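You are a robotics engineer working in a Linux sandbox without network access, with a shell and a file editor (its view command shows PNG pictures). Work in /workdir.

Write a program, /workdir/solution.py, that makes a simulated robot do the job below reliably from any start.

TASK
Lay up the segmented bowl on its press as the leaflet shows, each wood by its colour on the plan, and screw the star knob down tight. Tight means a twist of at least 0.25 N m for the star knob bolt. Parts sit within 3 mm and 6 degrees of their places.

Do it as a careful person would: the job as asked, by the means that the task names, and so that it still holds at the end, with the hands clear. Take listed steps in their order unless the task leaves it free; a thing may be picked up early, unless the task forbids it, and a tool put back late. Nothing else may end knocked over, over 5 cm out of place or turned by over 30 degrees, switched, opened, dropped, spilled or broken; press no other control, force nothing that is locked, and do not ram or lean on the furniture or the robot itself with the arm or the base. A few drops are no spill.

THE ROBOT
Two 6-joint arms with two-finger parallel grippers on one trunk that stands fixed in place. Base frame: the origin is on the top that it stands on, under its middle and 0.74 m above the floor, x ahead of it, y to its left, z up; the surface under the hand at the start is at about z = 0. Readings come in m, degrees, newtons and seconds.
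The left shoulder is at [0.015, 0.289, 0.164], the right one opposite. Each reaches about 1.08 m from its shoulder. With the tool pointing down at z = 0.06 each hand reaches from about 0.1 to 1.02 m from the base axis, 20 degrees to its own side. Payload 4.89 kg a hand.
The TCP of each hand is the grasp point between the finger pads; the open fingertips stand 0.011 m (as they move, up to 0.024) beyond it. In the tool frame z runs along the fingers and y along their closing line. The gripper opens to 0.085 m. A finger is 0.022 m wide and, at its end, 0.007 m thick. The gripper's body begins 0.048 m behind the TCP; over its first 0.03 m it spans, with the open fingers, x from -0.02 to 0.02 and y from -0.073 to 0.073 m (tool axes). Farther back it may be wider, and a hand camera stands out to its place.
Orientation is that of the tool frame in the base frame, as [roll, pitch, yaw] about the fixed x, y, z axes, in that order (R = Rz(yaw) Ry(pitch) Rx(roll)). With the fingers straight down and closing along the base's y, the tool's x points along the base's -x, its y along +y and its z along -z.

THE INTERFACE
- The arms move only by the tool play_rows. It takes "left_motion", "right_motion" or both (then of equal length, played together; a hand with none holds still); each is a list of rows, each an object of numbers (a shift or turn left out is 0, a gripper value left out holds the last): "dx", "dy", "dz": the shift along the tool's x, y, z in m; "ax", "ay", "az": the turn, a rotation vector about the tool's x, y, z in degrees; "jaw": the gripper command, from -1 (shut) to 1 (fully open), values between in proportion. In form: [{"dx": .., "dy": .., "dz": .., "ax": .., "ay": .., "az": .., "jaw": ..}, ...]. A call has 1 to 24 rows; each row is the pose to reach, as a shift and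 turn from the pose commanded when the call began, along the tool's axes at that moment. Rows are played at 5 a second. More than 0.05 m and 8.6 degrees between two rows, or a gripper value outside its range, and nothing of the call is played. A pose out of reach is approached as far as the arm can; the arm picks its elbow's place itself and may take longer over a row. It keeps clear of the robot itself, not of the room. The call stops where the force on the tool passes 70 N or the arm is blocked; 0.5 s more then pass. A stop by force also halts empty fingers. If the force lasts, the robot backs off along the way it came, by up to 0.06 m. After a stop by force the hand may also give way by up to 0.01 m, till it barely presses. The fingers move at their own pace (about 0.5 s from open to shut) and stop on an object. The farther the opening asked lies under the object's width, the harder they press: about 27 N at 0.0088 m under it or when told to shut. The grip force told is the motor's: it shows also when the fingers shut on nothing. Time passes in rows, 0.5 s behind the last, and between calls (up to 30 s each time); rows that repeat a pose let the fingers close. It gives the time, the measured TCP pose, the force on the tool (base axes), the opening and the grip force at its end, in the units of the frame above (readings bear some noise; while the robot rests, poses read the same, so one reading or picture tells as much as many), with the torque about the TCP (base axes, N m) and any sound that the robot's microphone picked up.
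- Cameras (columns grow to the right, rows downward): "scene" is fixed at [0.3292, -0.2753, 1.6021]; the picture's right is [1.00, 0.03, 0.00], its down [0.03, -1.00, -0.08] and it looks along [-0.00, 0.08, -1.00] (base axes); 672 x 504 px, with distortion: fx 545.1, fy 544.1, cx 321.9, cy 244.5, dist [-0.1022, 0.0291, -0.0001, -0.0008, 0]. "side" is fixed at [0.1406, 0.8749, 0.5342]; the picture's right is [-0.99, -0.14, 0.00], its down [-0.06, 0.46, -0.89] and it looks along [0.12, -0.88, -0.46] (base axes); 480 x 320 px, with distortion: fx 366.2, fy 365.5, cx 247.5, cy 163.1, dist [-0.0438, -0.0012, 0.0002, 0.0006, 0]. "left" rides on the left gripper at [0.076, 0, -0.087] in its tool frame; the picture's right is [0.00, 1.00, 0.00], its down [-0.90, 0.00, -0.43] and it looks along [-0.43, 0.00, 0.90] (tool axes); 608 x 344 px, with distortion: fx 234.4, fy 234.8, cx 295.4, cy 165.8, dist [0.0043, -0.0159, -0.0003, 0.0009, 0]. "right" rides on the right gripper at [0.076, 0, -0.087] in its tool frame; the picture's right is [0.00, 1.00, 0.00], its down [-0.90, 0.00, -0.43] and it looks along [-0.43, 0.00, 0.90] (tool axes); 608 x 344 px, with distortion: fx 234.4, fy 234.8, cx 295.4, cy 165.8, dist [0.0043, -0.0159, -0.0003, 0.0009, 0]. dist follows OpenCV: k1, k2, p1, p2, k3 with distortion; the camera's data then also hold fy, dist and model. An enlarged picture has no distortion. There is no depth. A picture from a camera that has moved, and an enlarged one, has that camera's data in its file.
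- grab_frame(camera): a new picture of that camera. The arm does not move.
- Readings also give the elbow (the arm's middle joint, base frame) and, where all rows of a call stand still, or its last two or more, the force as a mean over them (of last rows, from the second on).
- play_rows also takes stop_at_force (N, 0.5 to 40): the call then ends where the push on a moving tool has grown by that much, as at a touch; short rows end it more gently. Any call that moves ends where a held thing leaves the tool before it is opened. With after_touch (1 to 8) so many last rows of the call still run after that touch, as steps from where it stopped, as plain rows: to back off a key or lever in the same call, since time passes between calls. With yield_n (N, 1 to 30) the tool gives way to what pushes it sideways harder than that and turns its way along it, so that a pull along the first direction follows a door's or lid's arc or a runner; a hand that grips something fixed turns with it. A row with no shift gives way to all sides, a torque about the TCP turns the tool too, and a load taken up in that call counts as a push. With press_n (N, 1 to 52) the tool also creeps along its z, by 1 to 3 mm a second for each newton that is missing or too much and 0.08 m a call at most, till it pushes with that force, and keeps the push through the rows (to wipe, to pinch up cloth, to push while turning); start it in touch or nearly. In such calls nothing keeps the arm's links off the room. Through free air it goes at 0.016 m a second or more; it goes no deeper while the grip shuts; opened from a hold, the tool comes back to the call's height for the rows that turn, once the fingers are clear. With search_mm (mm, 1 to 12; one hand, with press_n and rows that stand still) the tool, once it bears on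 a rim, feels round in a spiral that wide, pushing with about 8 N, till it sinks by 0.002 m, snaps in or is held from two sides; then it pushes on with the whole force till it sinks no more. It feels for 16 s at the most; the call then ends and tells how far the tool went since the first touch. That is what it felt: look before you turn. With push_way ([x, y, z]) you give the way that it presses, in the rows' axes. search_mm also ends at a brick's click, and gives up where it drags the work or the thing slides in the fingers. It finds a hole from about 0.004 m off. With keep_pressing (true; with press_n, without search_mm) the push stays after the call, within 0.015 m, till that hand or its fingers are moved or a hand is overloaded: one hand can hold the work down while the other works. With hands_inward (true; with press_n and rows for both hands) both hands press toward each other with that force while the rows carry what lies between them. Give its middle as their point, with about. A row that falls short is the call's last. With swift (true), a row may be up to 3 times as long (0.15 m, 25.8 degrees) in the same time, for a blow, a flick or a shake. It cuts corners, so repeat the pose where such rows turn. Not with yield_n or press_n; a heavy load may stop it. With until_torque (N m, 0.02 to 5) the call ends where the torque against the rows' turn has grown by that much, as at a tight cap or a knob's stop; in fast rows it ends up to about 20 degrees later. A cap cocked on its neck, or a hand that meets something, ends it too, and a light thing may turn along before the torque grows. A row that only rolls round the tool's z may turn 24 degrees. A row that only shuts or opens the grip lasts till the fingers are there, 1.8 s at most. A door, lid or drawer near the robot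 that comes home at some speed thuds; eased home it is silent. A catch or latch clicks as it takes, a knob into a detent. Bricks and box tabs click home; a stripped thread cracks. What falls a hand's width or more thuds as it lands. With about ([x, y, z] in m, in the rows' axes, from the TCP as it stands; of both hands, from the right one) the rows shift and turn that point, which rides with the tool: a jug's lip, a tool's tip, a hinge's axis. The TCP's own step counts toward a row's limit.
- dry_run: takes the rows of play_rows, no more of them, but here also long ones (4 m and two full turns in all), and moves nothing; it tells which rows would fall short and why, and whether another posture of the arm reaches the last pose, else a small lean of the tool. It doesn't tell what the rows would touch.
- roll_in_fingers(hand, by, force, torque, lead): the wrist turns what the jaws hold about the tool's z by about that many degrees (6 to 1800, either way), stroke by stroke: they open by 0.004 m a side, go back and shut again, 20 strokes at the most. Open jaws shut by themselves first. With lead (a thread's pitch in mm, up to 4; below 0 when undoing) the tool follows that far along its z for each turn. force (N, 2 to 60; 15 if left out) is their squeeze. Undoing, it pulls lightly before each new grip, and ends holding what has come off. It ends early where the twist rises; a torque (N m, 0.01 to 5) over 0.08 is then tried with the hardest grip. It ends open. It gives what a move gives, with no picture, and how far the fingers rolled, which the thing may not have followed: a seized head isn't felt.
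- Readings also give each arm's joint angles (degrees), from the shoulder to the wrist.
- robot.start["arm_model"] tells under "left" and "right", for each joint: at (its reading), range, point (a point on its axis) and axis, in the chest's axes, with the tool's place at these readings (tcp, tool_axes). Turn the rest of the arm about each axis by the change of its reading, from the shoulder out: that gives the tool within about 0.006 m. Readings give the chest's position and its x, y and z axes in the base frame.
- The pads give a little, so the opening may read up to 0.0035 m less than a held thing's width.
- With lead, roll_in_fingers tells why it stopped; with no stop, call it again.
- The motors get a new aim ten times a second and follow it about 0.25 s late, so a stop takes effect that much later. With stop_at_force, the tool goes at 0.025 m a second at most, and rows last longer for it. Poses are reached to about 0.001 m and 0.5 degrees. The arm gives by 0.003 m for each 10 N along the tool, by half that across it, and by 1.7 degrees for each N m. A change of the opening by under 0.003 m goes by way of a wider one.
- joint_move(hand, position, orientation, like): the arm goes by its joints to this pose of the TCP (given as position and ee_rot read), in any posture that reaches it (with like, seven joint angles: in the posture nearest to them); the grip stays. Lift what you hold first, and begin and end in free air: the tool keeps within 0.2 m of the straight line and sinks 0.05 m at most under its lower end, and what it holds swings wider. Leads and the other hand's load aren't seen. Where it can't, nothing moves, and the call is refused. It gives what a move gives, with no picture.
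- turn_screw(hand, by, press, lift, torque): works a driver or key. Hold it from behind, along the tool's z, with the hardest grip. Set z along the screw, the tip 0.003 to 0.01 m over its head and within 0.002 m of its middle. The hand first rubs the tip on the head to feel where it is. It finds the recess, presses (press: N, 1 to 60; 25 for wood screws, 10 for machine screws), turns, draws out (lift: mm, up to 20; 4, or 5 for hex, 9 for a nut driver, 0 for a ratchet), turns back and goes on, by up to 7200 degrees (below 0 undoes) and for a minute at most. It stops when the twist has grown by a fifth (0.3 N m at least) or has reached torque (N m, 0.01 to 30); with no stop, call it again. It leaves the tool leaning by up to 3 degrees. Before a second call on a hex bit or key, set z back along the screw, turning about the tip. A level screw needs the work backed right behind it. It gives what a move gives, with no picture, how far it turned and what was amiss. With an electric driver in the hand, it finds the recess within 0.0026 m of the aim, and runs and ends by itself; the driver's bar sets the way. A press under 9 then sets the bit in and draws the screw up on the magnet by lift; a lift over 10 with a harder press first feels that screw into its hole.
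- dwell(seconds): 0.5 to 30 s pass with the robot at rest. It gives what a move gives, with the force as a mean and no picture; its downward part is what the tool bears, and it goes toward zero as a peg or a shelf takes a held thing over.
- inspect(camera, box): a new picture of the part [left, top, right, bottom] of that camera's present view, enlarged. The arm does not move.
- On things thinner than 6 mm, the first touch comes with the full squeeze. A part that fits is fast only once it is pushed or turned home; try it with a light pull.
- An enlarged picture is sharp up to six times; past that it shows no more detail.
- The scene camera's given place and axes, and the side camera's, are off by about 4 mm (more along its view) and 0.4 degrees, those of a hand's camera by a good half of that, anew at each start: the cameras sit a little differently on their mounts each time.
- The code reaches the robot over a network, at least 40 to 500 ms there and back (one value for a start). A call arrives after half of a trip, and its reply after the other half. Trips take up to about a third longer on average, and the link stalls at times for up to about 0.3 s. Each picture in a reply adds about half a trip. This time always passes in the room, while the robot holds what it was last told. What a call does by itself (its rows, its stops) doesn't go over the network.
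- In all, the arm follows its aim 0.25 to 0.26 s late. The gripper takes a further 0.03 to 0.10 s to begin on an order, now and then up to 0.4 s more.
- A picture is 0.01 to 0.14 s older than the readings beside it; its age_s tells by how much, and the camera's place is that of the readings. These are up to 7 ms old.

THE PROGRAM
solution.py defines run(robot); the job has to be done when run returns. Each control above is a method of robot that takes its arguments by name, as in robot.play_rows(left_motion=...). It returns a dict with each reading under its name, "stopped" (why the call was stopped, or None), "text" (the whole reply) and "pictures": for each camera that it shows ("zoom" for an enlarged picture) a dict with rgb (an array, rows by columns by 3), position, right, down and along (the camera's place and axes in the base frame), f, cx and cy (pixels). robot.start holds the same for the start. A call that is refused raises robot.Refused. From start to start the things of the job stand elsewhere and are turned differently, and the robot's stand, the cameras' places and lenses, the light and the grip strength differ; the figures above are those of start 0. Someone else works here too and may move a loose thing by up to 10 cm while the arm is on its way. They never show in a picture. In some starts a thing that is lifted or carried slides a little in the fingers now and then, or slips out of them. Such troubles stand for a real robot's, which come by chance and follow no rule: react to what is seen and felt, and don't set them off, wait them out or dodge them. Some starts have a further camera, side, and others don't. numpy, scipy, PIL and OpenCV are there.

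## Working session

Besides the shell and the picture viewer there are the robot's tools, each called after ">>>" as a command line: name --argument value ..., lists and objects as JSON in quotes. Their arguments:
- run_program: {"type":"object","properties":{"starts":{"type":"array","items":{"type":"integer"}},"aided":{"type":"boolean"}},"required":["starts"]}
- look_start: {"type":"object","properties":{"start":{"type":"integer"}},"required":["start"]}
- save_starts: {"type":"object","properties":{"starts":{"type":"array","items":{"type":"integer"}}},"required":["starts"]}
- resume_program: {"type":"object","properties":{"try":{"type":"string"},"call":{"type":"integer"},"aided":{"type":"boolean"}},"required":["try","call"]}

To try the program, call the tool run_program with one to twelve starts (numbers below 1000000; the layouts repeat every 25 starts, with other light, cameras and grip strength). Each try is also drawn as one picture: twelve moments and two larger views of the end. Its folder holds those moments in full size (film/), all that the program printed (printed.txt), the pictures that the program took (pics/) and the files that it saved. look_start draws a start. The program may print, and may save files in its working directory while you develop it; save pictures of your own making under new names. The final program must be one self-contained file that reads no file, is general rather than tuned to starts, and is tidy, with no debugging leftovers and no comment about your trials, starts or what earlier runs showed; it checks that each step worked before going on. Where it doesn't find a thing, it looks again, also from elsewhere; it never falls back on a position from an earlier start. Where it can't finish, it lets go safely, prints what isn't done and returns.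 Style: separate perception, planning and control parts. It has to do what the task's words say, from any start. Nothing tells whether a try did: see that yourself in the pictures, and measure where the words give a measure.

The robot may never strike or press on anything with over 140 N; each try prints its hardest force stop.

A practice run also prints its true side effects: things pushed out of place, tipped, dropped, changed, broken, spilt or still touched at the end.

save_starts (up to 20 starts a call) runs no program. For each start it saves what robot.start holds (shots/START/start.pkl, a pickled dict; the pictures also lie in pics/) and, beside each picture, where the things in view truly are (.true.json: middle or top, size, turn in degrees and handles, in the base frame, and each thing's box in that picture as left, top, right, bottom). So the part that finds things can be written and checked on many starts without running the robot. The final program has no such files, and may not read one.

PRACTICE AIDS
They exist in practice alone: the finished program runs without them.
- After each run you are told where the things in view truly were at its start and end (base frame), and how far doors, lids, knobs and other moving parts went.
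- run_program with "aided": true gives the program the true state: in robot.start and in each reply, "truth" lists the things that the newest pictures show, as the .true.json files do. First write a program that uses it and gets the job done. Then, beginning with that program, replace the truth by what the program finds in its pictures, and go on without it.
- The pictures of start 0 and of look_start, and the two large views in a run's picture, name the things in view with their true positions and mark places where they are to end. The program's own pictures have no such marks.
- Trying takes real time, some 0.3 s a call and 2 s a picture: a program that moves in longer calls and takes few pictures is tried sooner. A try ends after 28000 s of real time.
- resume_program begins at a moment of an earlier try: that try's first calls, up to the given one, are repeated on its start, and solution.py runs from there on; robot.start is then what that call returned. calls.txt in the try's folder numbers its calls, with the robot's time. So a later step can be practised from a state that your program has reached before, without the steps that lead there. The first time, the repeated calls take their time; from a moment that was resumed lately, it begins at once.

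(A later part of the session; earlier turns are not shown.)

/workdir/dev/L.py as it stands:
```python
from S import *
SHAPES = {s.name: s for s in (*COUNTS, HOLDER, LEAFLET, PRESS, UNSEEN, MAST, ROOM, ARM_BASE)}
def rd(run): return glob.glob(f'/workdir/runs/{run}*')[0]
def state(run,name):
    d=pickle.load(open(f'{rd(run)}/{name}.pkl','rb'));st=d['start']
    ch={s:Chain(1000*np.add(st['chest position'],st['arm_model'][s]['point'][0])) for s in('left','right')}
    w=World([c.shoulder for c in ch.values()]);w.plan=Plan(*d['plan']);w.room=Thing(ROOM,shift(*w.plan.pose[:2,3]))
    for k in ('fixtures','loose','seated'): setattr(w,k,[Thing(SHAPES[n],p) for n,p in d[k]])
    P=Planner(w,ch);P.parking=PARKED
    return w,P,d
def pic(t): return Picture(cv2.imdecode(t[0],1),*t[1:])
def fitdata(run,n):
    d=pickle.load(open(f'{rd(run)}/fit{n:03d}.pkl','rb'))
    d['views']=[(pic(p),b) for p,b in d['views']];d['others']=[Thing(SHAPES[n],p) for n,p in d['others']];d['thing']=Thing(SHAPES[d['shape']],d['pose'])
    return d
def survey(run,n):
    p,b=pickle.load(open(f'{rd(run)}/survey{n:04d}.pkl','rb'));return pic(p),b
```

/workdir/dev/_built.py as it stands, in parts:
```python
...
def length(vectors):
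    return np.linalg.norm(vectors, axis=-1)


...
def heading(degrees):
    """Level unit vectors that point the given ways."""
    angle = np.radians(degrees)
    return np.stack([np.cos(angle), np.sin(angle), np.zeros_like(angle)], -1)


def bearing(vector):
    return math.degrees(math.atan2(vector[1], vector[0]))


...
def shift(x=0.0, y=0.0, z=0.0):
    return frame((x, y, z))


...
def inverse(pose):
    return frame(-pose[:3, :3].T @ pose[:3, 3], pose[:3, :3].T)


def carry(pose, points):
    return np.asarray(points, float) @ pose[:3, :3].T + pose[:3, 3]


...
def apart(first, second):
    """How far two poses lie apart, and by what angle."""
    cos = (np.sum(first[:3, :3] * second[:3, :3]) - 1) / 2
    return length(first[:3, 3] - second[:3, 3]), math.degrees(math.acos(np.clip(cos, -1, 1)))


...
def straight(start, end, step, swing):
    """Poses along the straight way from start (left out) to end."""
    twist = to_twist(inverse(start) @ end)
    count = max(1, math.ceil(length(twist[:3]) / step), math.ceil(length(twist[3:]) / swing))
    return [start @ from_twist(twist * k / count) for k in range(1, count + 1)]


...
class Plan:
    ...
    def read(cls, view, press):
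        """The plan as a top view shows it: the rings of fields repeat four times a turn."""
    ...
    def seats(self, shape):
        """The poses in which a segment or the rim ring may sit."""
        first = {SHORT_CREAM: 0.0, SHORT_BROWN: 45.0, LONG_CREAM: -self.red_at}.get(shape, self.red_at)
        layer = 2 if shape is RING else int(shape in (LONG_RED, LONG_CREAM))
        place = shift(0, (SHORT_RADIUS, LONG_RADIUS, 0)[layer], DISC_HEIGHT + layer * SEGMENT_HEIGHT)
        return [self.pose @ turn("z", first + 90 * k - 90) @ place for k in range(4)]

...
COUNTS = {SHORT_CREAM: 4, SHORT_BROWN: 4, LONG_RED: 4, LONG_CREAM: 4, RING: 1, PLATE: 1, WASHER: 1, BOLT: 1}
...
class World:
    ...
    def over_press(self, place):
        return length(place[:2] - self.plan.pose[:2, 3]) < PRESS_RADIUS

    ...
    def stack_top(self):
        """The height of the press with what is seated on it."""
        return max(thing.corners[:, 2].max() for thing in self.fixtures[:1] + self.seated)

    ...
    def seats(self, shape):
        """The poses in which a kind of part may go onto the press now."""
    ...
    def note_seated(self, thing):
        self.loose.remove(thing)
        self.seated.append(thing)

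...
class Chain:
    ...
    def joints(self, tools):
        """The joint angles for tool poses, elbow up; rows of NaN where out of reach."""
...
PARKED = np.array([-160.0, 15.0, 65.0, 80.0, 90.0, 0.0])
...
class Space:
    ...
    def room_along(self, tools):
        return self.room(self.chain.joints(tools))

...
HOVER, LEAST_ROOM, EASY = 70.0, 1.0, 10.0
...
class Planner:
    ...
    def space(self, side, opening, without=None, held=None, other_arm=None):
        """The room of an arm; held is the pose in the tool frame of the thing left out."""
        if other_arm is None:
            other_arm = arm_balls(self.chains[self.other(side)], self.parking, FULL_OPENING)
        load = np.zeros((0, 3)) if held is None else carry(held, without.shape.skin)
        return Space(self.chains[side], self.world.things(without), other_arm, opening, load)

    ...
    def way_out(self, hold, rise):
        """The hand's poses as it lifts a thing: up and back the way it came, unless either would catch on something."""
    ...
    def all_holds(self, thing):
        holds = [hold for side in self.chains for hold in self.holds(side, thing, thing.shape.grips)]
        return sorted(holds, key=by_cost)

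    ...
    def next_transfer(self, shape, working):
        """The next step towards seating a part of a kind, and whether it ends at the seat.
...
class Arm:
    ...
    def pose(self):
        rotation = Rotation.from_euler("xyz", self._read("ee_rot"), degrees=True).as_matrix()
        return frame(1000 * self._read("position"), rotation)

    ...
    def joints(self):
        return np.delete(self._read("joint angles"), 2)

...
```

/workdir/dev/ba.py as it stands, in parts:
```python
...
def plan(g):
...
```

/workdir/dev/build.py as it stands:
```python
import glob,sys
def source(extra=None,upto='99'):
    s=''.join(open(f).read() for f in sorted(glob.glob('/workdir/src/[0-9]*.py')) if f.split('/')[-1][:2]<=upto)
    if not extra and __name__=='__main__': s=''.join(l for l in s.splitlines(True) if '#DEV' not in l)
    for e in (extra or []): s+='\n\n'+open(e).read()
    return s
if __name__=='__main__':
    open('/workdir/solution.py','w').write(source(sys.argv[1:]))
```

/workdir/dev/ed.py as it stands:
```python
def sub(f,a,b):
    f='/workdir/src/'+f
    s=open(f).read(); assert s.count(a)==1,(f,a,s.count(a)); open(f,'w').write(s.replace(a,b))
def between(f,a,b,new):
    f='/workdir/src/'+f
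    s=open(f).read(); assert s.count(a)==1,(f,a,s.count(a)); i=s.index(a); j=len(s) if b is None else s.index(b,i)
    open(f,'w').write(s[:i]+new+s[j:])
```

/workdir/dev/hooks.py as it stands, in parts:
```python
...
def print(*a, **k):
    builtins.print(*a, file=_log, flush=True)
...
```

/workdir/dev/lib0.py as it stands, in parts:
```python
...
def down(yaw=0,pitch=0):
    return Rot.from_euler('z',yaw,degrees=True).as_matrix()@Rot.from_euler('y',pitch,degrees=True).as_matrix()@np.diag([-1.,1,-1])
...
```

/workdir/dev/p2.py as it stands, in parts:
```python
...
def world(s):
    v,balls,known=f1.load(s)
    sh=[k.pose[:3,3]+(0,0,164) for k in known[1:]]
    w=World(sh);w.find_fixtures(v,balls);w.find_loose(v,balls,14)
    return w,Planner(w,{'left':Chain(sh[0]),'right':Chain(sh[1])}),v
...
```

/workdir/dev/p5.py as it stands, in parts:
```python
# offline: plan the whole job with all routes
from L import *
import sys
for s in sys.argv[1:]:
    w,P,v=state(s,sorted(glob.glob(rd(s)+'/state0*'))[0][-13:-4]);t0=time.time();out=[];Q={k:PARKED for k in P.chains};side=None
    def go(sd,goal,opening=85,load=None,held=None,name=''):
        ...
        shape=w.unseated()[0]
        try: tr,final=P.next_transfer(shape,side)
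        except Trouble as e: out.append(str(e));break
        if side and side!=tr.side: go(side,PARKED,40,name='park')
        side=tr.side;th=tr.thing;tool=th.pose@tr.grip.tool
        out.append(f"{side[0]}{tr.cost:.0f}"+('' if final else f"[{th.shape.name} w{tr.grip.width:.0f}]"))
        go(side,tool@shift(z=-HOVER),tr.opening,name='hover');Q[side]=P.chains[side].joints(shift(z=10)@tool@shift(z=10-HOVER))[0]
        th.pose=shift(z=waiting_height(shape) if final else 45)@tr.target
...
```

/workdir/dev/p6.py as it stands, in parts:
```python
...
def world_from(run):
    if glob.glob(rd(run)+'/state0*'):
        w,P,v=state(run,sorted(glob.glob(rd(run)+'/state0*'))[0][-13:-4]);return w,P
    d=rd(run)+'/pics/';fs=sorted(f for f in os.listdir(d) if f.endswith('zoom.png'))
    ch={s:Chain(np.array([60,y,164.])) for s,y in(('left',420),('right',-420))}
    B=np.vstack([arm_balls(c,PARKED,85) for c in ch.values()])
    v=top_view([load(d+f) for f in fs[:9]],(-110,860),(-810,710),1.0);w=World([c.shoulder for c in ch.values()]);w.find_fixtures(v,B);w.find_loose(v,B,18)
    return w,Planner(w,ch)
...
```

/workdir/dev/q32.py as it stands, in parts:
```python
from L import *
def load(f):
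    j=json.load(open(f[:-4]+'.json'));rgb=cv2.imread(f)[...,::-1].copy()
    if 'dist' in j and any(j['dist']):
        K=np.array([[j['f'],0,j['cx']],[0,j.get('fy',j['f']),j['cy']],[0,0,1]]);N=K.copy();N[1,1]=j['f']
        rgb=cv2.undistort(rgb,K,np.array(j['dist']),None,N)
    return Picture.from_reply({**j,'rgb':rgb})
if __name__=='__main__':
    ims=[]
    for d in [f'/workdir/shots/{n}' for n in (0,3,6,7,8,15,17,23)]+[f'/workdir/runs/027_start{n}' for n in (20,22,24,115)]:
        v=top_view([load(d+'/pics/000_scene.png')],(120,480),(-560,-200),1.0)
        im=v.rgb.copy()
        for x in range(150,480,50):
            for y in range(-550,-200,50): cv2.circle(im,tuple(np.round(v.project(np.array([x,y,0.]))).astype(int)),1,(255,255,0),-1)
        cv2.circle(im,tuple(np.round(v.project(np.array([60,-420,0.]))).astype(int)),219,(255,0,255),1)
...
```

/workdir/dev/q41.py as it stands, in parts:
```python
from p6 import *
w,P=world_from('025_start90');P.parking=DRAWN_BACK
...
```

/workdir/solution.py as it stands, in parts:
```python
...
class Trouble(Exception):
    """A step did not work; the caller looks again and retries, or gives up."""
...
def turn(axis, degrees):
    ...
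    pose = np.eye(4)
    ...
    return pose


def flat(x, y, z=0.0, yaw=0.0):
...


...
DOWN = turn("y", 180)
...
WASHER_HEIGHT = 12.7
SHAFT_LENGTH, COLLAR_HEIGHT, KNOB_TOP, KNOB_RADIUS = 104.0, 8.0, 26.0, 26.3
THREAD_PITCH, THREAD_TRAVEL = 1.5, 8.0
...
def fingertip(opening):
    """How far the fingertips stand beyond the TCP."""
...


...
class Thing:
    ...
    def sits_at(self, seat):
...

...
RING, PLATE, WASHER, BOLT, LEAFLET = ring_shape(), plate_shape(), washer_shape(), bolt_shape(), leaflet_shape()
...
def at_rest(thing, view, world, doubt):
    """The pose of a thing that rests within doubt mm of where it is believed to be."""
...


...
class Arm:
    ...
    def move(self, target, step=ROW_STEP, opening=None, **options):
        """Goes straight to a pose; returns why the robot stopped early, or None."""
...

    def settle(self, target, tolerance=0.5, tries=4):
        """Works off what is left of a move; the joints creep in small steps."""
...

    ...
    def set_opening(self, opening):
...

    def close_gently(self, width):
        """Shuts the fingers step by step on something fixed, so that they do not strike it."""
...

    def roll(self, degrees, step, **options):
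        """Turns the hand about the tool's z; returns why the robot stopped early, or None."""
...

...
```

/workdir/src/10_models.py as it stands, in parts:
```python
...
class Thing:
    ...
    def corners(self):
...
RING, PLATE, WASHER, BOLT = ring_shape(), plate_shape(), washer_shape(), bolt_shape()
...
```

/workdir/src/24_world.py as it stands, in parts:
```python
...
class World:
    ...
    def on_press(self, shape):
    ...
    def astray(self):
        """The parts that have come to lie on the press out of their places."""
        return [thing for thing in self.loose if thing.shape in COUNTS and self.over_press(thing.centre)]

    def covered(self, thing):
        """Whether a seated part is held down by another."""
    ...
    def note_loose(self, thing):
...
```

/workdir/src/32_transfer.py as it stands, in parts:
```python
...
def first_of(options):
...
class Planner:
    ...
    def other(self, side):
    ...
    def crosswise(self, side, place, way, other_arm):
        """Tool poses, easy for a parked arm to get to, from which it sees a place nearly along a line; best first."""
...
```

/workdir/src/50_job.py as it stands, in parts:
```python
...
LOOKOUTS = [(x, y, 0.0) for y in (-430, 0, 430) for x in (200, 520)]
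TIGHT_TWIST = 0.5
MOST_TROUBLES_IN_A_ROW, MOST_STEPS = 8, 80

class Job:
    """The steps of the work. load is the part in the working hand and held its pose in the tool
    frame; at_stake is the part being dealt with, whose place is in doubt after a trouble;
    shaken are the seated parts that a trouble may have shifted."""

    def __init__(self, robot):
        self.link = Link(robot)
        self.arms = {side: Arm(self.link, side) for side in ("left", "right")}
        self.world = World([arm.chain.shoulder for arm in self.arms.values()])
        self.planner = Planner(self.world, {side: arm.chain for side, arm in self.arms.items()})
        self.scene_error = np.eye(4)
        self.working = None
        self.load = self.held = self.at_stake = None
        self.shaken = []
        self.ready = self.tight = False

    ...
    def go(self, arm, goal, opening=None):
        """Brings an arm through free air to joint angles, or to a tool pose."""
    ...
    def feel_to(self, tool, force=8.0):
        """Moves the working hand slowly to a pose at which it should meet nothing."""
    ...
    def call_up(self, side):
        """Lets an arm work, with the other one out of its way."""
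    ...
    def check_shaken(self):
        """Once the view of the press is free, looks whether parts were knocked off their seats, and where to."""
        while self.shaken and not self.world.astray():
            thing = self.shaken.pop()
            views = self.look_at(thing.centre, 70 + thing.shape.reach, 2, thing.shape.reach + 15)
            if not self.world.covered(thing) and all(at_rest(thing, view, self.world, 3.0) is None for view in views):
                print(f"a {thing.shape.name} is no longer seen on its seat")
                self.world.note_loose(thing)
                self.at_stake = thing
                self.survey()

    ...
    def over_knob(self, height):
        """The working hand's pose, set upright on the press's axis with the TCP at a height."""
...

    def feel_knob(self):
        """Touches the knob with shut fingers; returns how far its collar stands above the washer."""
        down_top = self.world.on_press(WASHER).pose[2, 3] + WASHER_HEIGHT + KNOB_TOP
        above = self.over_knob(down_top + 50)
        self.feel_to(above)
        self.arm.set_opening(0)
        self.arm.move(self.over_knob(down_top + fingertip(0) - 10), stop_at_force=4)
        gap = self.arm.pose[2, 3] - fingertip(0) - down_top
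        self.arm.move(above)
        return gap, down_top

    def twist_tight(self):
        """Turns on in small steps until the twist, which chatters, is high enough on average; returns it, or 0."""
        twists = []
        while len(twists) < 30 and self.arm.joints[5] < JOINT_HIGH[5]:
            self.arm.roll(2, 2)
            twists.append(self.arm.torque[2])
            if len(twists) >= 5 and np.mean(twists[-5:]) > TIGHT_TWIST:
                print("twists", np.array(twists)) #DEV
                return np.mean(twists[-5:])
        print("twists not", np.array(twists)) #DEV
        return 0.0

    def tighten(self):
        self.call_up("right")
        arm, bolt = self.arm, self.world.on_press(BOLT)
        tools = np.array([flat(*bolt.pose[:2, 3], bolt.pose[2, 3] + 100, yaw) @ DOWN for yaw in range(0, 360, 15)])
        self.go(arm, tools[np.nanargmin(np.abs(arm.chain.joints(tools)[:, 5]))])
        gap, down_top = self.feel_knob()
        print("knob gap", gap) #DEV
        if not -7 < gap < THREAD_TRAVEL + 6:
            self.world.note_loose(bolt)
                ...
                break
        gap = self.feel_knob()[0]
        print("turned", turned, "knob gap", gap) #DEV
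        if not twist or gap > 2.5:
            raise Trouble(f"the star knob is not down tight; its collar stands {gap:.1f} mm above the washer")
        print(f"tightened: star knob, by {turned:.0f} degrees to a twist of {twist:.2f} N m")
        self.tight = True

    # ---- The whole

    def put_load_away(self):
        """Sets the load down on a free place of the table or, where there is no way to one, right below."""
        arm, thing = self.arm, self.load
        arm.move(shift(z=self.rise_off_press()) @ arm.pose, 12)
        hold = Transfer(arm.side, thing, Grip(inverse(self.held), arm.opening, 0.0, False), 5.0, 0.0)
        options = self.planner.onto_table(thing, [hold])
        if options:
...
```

```bash
cd /workdir/dev; python - <<'E'
s=open('p5.py').read()
s=s.replace("from L import *","from p6 import *").replace("w,P,v=state(s,sorted(glob.glob(rd(s)+'/state0*'))[0][-13:-4]);","w,P=world_from(s);P.parking=PARKED;")
s=s.replace("Q[side]=P.chains[side].joints(shift(z=10)@tool@shift(z=10-HOVER))[0]","""rise=max(10,w.stack_top()+12-th.corners[:,2].min()) if w.over_press(th.centre) else 10
        W=P.way_out(tr,rise);Q[side]=P.chains[side].joints(W[-1])[0];sp=P.space(side,tr.grip.width,th,inverse(tr.grip.tool))
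        dflt=shift(z=rise)@tool@shift(z=10-HOVER);r0=sp.room_along(np.array(straight(shift(z=rise)@tool,dflt,5,7))).min()
        if apart(W[-1],dflt)[0]>.1 or r0<4: out.append(f'WAY({th.shape.name} {r0:.0f}->{sp.room_along(np.array(W)).min():.0f} {(W[-1]-tool)[:3,3].round()})')""")
s=s.replace("P.next_transfer(shape,side)\n","(t2:=time.time()) and P.next_transfer(shape,side)\n").replace("""        if side and side!=tr.side""","""        if time.time()-t2>5: out.append(f'SLOW{time.time()-t2:.0f}')
        if side and side!=tr.side""")
s=s.replace(";rise=","\n        rise=")
open('p5.py','w').write(s)
E
(OMP_NUM_THREADS=1 python p5.py 027_start102 025_start75 023_start51 025_start77 023_start53 025_start79 025_start80 023_start56 025_start82 023_start58 025_start84 023_start60 025_start86 > o1.txt 2>&1 &
OMP_NUM_THREADS=1 python p5.py 021_start37 025_start88 023_start64 025_start90 023_start66 023_start67 025_start93 023_start69 027_start20 027_start21 027_start22 027_start23 027_start24 > o2.txt 2>&1; wait); sed -E 's/ [lr][0-9] / /g; s/ [lr][0-9] / /g' o1.txt o2.txt
```

```text
027_start102 29 [] r6[short cream segment w28] r4 r6[short brown segment w59] r4 r4 WAY(pressure plate 2->2 [ 0.  0. 70.]) side 0.89 0s
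025_start75 27 [] r5[short cream segment w28] r4 r4 r4 r6 side 0.86 0s
023_start51 23 [] r5[short cream segment w28] r4 r4 l4 l6 WAY(star knob bolt -2->-0 [-32. -24.  70.]) side 0.86 0s
025_start77 37 [] r5[short cream segment w28] r4 r7[short brown segment w59] r4 r4 WAY(pressure plate 2->2 [14.  7. 68.]) SLOW7 r6[star knob bolt w53] WAY(star knob bolt 4->8 [ 0.  0. 70.]) side 0.89 0s
023_start53 32 [] r4 r4 r4 r5 r5 side 0.89 0s
025_start79 28 [] r9 WAY(short cream segment 1->1 [ 0.  0. 70.]) r5[short brown segment w28] r4 r4 l6 side 0.89 0s
025_start80 31 [] r4[short cream segment w28] r4 r4 l4 l6 r9[star knob bolt w10] WAY(star knob bolt -1->1 [ 0.  0. 70.]) side 0.89 0s
023_start56 23 [] r4 r4 r5 r5 r7 side 0.88 0s
025_start82 37 [] SLOW6 r4[short cream segment w28] r5[short cream segment w28] r4 r4 l4 l6 slow(left carry 3) side 0.89 0s
023_start58 27 [] r4 r5 r4 r5 r5 side 0.78 1s
025_start84 26 [] r4 r6 l4 l4 l7 side 0.88 0s
023_start60 26 [] r5[short cream segment w28] r4 r4 r4 l6 side 0.89 0s
025_start86 34 [] l5[short cream segment w28] r4 r6[short brown segment w59] r4 l4 WAY(pressure plate 2->2 [ 0.  0. 70.]) side 0.77 3s
021_start37 26 [] r4 r5 r7 l4 l7 side 0.89 0s
025_start88 28 [] r4 l4 l4 l4 SLOW5 side 0.89 0s
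023_start64 25 [] r5 r5 r4 l4 WAY(pressure plate -99->-99 [ 7. 14. 68.]) side 0.89 0s
025_start90 39 [] r6[short cream segment w28] r4 r4 r4 l9[washer w32] l9[star knob bolt w10] WAY(star knob bolt -2->-3 [-18.  13.  66.]) side 0.89 0s
023_start66 23 [] r4 r4 r4 l4 l5 side 0.89 0s
023_start67 26 [] r4 r4 r5 r5 r5 side 0.78 1s
025_start93 43 [] l6[short cream segment w28] slow(left carry 16) l4 r4 r4 l6 side 0.86 0s
023_start69 22 [] r4[short cream segment w28] r4 l4 l4 l6 WAY(star knob bolt 6->6 [ 0. -0. 70.]) side 0.88 0s
027_start20 25 [] r6[short cream segment w59] r4 r4 r4 l8 side 0.89 0s
027_start21 33 [] l5 r5 r7 r5 r7[star knob bolt w53] side 0.88 0s
027_start22 27 [] r5 r5 r5 r5 r5 side 0.86 0s
027_start23 35 [] l6[short cream segment w28] l4 l4 l4 r8 SLOW6 l9[star knob bolt w53] side 0.89 0s
027_start24 18 ['star knob bolt'] r4 r4 r6 r4 WAY(pressure plate 2->2 [15. -3. 68.]) no star knob bolt is in sight
```

```bash
cd /workdir/dev; cat > q43.py <<'E'
from p6 import *
w,P=world_from('027_start102');P.parking=PARKED
T=shift(380,-50)@inverse(shift(*w.plan.pose[:2,3]))
for t in w.loose+w.fixtures: t.pose=T@t.pose
w.plan.pose=w.fixtures[0].pose
for s in list(COUNTS)[:-1]:
    for k in range(COUNTS[s]):
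        t=[t for t in w.loose if t.shape is s][0];t.pose=w.seats(s)[0];w.note_seated(t)
b=[t for t in w.loose if t.shape is BOLT][0];print(b.pose[:3,3],length(carry(b.pose,np.array([0,0,-104.]))[:2]-(380,-50)))
for h in P.all_holds(b)[:200:8]:
    tool=b.pose@h.grip.tool;sp=P.space(h.side,h.grip.width,b,inverse(h.grip.tool))
    d=shift(z=10)@tool@shift(z=-60);W=P.way_out(h,10)
    dense=[q for a,c in zip([tool]+W,W) for q in straight(a,c,4,7)][3:]
    print(h.side,round(h.cost,1),h.grip.width,tool[:3,2].round(2),'default',sp.room_along(np.array(straight(shift(z=10)@tool,d,4,7))).min().round(),'chosen',sp.room_along(np.array(dense)).min().round(),(W[-1]-tool)[:3,3].round())
E
OMP_NUM_THREADS=1 python q43.py
```

```text
[580.23   0.83  23.81] 107.2425176524504
right 2.2 52.6 [ 0.27  0.01 -0.96] default -3.0 chosen 10.0 [ 0. -0. 70.]
left 3.2 52.6 [ 0.01  0.   -1.  ] default 10.0 chosen 10.0 [-1. -0. 70.]
right 3.7 52.6 [ 0.27  0.01 -0.96] default -3.0 chosen 10.0 [ 0. -0. 70.]
right 4.0 9.5 [ 0.01  0.   -1.  ] default 10.0 chosen 10.0 [-1. -0. 70.]
right 4.1 52.6 [ 0.52 -0.28 -0.81] default -7.0 chosen 10.0 [-0. -0. 70.]
left 4.3 9.5 [ 0.01  0.   -1.  ] default 10.0 chosen 10.0 [-1. -0. 70.]
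left 4.7 9.5 [-0.25 -0.01 -0.97] default 11.0 chosen 11.0 [15.  1. 68.]
left 4.7 9.5 [-0.    0.34 -0.94] default 4.0 chosen 4.0 [  0. -21.  66.]
right 4.8 9.5 [-0.26  0.32 -0.91] default 11.0 chosen 11.0 [ 16. -19.  65.]
right 4.9 9.5 [ 0.26  0.34 -0.91] default -8.0 chosen 10.0 [-0. -0. 70.]
right 4.9 9.5 [ 0.02 -0.34 -0.94] default 11.0 chosen 11.0 [-1. 20. 66.]
right 5.0 9.5 [ 0.01  0.   -1.  ] default 10.0 chosen 10.0 [-1. -0. 70.]
left 5.0 9.5 [-0.26  0.32 -0.91] default 11.0 chosen 11.0 [ 16. -19.  65.]
left 5.2 9.5 [-0.49 -0.02 -0.87] default 11.0 chosen 11.0 [30.  1. 62.]
right 5.2 9.5 [ 0.01  0.   -1.  ] default 10.0 chosen 10.0 [-1. -0. 70.]
left 5.3 9.5 [-0.25 -0.01 -0.97] default 11.0 chosen 11.0 [15.  1. 68.]
right 5.4 9.5 [-0.24 -0.34 -0.91] default 11.0 chosen 11.0 [14. 20. 65.]
left 5.4 9.5 [ 0.28 -0.32 -0.91] default 6.0 chosen 6.0 [-17.  19.  64.]
right 5.5 9.5 [-0.25 -0.01 -0.97] default 11.0 chosen 11.0 [15.  1. 68.]
left 5.6 9.5 [ 0.27  0.01 -0.96] default -3.0 chosen 10.0 [ 0. -0. 70.]
left 5.6 52.6 [-0.    0.34 -0.94] default 4.0 chosen 4.0 [  0. -21.  66.]
right 5.6 9.5 [ 0.03 -0.57 -0.82] default 11.0 chosen 11.0 [-2. 34. 59.]
right 5.7 9.5 [ 0.27  0.01 -0.96] default -3.0 chosen 10.0 [ 0. -0. 70.]
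right 5.7 9.5 [-0.27  0.54 -0.79] default 11.0 chosen 11.0 [ 16. -33.  58.]
right 5.8 52.6 [ 0.26  0.34 -0.91] default -8.0 chosen 10.0 [ 0. -0. 70.]
```

```bash
cd /workdir/dev; cat > e.py <<'E'
from ed import *
between('50_job.py', "    def feel_knob(self):", "    def twist_tight", '''    def feel_knob(self):
        """Touches the knob with shut fingers; returns the height of its top."""
        down_top = self.world.on_press(WASHER).pose[2, 3] + WASHER_HEIGHT + KNOB_TOP
        above = self.over_knob(down_top + 50)
        self.feel_to(above)
        self.arm.set_opening(0)
        self.arm.move(self.over_knob(down_top + fingertip(0) - 10), stop_at_force=4)
        top = self.arm.pose[2, 3] - fingertip(0)
        self.arm.move(above)
        self.arm.set_opening(KNOB_OPENING)
        print("knob gap", top - down_top) #DEV
        if not -7 < top - down_top < THREAD_TRAVEL + 6:
            self.at_stake = self.world.on_press(BOLT)
            self.world.note_loose(self.at_stake)
            raise Trouble("the star knob is not where it should stand")
        self.knob_start = max(self.knob_start, top)
        return top

    def grip_knob(self, top, wound_to):
        """Winds the wrist to an angle and closes the fingers on the knob, whose top is at a height."""
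        arm, width = self.arm, 2 * KNOB_RADIUS
        arm.roll(wound_to - arm.joints[5], 23.5)
        grip = self.over_knob(top - 15 + fingertip(width))
        self.feel_to(grip)
        arm.settle(grip, 0.5)
        arm.close_gently(width)
        if not width - 6 < arm.opening < width + 4:
            raise Trouble("the fingers did not close on the star knob")

''')
between('50_job.py', "    def tighten(self):", "    # ---- The whole", '''    def screw_down(self):
        """Turns the knob stroke by stroke until it is tight; returns the twist."""
        arm, top, turned = self.arm, self.feel_knob(), 0.0
        for _ in range(12):
            self.grip_knob(max(top - THREAD_PITCH * turned / 360, self.knob_start - THREAD_TRAVEL), -150)
            start = arm.joints[5]
            resists = any(arm.roll(STROKE / 2, 8, until_torque=0.2) for _ in range(2))
            twist = self.twist_tight() if resists else 0.0
            turned += arm.joints[5] - start
            arm.set_opening(KNOB_OPENING)
            if twist:
                print(f"tightened: star knob, by {turned:.0f} degrees to a twist of {twist:.2f} N m")
                return twist
        raise Trouble("the star knob does not get tight")

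    def take_apart(self, top):
        """Undoes the knob. All that covers the segments then counts as astray, so it comes off and they are checked."""
        for height in np.arange(top, self.knob_start + 1, THREAD_PITCH * STROKE / 360):
            self.grip_knob(min(height, self.knob_start), STROKE / 2)
            for _ in range(2):
                self.arm.roll(-STROKE / 2, 8)
            self.arm.set_opening(KNOB_OPENING)
        self.arm.move(self.over_knob(self.knob_start + 60))
        for shape in (BOLT, WASHER, PLATE, RING):
            self.world.note_loose(self.world.on_press(shape))
        self.shaken = list(self.world.seated)

    def tighten(self):
        """Screws the knob down. It goes down by its whole thread only if every part lies flat under it."""
        self.call_up("right")
        x, y, z = self.world.on_press(BOLT).pose[:3, 3]
        tools = np.array([flat(x, y, z + 100, yaw) @ DOWN for yaw in range(0, 360, 15)])
        self.go(self.arm, tools[np.nanargmin(np.abs(self.arm.chain.joints(tools)[:, 5]))])
        self.screw_down()
        top = self.feel_knob()
        too_high = THREAD_TRAVEL - (self.knob_start - top)
        print("too high", too_high) #DEV
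        if too_high > 1.2:
            print(f"the lay-up stands {too_high:.1f} mm too high, so it is opened again")
            self.take_apart(top)
        else:
            self.tight = True

''')
sub('50_job.py', '''        """Turns the knob stroke by stroke until it is tight; returns the twist."""''', '''        """Turns the knob stroke by stroke until it is tight."""''')
sub('50_job.py', '''                return twist
        raise Trouble("the star knob does''', '''                return
        raise Trouble("the star knob does''')
sub('50_job.py', "TIGHT_TWIST = 0.5\n", "TIGHT_TWIST, STROKE, KNOB_OPENING = 0.5, 240.0, 2 * KNOB_RADIUS + 12\n")
sub('50_job.py', '''    shaken are the seated parts that a trouble may have shifted."""''', '''    shaken are the seated parts that a trouble may have shifted; knob_start is the height
    of the knob's top before its first turn."""''')
sub('50_job.py', '''        self.shaken = []
        self.ready''', '''        self.shaken, self.knob_start = [], 0.0
        self.ready''')
sub('50_job.py', '''            if not self.world.covered(thing) and all(at_rest(thing, view, self.world, 3.0) is None for view in views):
''', '''            poses = (pose for view in views if (pose := at_rest(thing, view, self.world, 3.0)) is not None)
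            if not self.world.covered(thing) and not any(Thing(thing.shape, pose).sits_at(thing.pose) for pose in poses):
''')
sub('24_world.py', '''        """The parts that have come to lie on the press out of their places."""
        return [thing for thing in self.loose if thing.shape in COUNTS and self.over_press(thing.centre)]
''', '''        """The parts that have come to lie on the press out of their places, the highest first."""
        things = [thing for thing in self.loose if thing.shape in COUNTS and self.over_press(thing.centre)]
        return sorted(things, key=lambda thing: -thing.corners[:, 2].max())
''')
E
python e.py; grep -h "turned\|knob gap" /workdir/runs/02[035]*/log.txt | awk '/turned/{printf "%.2f ", g-$5} !/turned/{g=$3}'; python build.py hooks.py; awk 'length>120' /workdir/solution.py | grep -v DEV | head -8 | cut -c1-140
```

```text
7.70 7.90 8.00 8.00 7.60 7.80 7.80 7.90 8.30 7.90 7.70 7.80 7.80 7.70 7.80 7.70 7.80 7.80 8.10 7.90 7.90         tool, outward = hold.thing.pose @ hold.grip.tool, heading(bearing(hold.thing.centre - self.world.plan.pose[:3, 3]))
            if first_of(self.crosswise(self.other(option.side), carry(pose, BOLT.centre), tool[:3, 1], arm)) is not None:
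            if not self.world.covered(thing) and not any(Thing(thing.shape, pose).sits_at(thing.pose) for pose in poses):
            print(f'   [{_n[0]} t={r.get("time_s")}] {control} {rows} {extra} ->', ' | '.join(l for l in r['text'].split('\n') if not l.star
    print(f'   fit{_fits[0]} call{_n[0]} {thing.shape.name} sup {support:.2f} {kind} moved', to_twist(inverse(thing.pose) @ out.pose), 'at',
                if abs(u).max() < 4000: cv2.circle(im, tuple(np.round(u * 8).astype(int)), 8 if t is out else 4, col, -1, cv2.LINE_AA, 3)
    cv2.imwrite(f'fit{_fits[0]:03d}.jpg', np.vstack([cv2.resize(i, (608, i.shape[0] * 608 // i.shape[1])) for i in ims])[..., ::-1])
    pickle.dump(dict(shape=thing.shape.name, pose=thing.pose, out=out.pose, views=[((cv2.imencode('.png', p.rgb)[1], p.pose, p.focal, p.cent
```

```bash
cd /workdir/dev; cat > e.py <<'E'
from ed import *
sub('50_job.py', "self.grip_knob(max(top - THREAD_PITCH * turned / 360, self.knob_start - THREAD_TRAVEL), -150)", "self.grip_knob(top - THREAD_PITCH * turned / 360, -150)")
sub('32_transfer.py', '''        tool, outward = hold.thing.pose @ hold.grip.tool, heading(bearing(hold.thing.centre - self.world.plan.pose[:3, 3]))
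''', '''        tool = hold.thing.pose @ hold.grip.tool
        outward = heading(bearing(hold.thing.centre - self.world.plan.pose[:3, 3]))
''')
sub('32_transfer.py', '''            if first_of(self.crosswise(self.other(option.side), carry(pose, BOLT.centre), tool[:3, 1], arm)) is not None:
''', '''            side_views = self.crosswise(self.other(option.side), carry(pose, BOLT.centre), tool[:3, 1], arm)
            if first_of(side_views) is not None:
''')
sub('50_job.py', '''            poses = (pose for view in views if (pose := at_rest(thing, view, self.world, 3.0)) is not None)
            if not self.world.covered(thing) and not any(Thing(thing.shape, pose).sits_at(thing.pose) for pose in poses):
''', '''            poses = (at_rest(thing, view, self.world, 3.0) for view in views)
            sits = (Thing(thing.shape, pose).sits_at(thing.pose) for pose in poses if pose is not None)
            if not self.world.covered(thing) and not any(sits):
''')
E
python e.py; echo "LIMIT = 260" > t8.py; python build.py hooks.py t8.py
```

```text
(no output)
```

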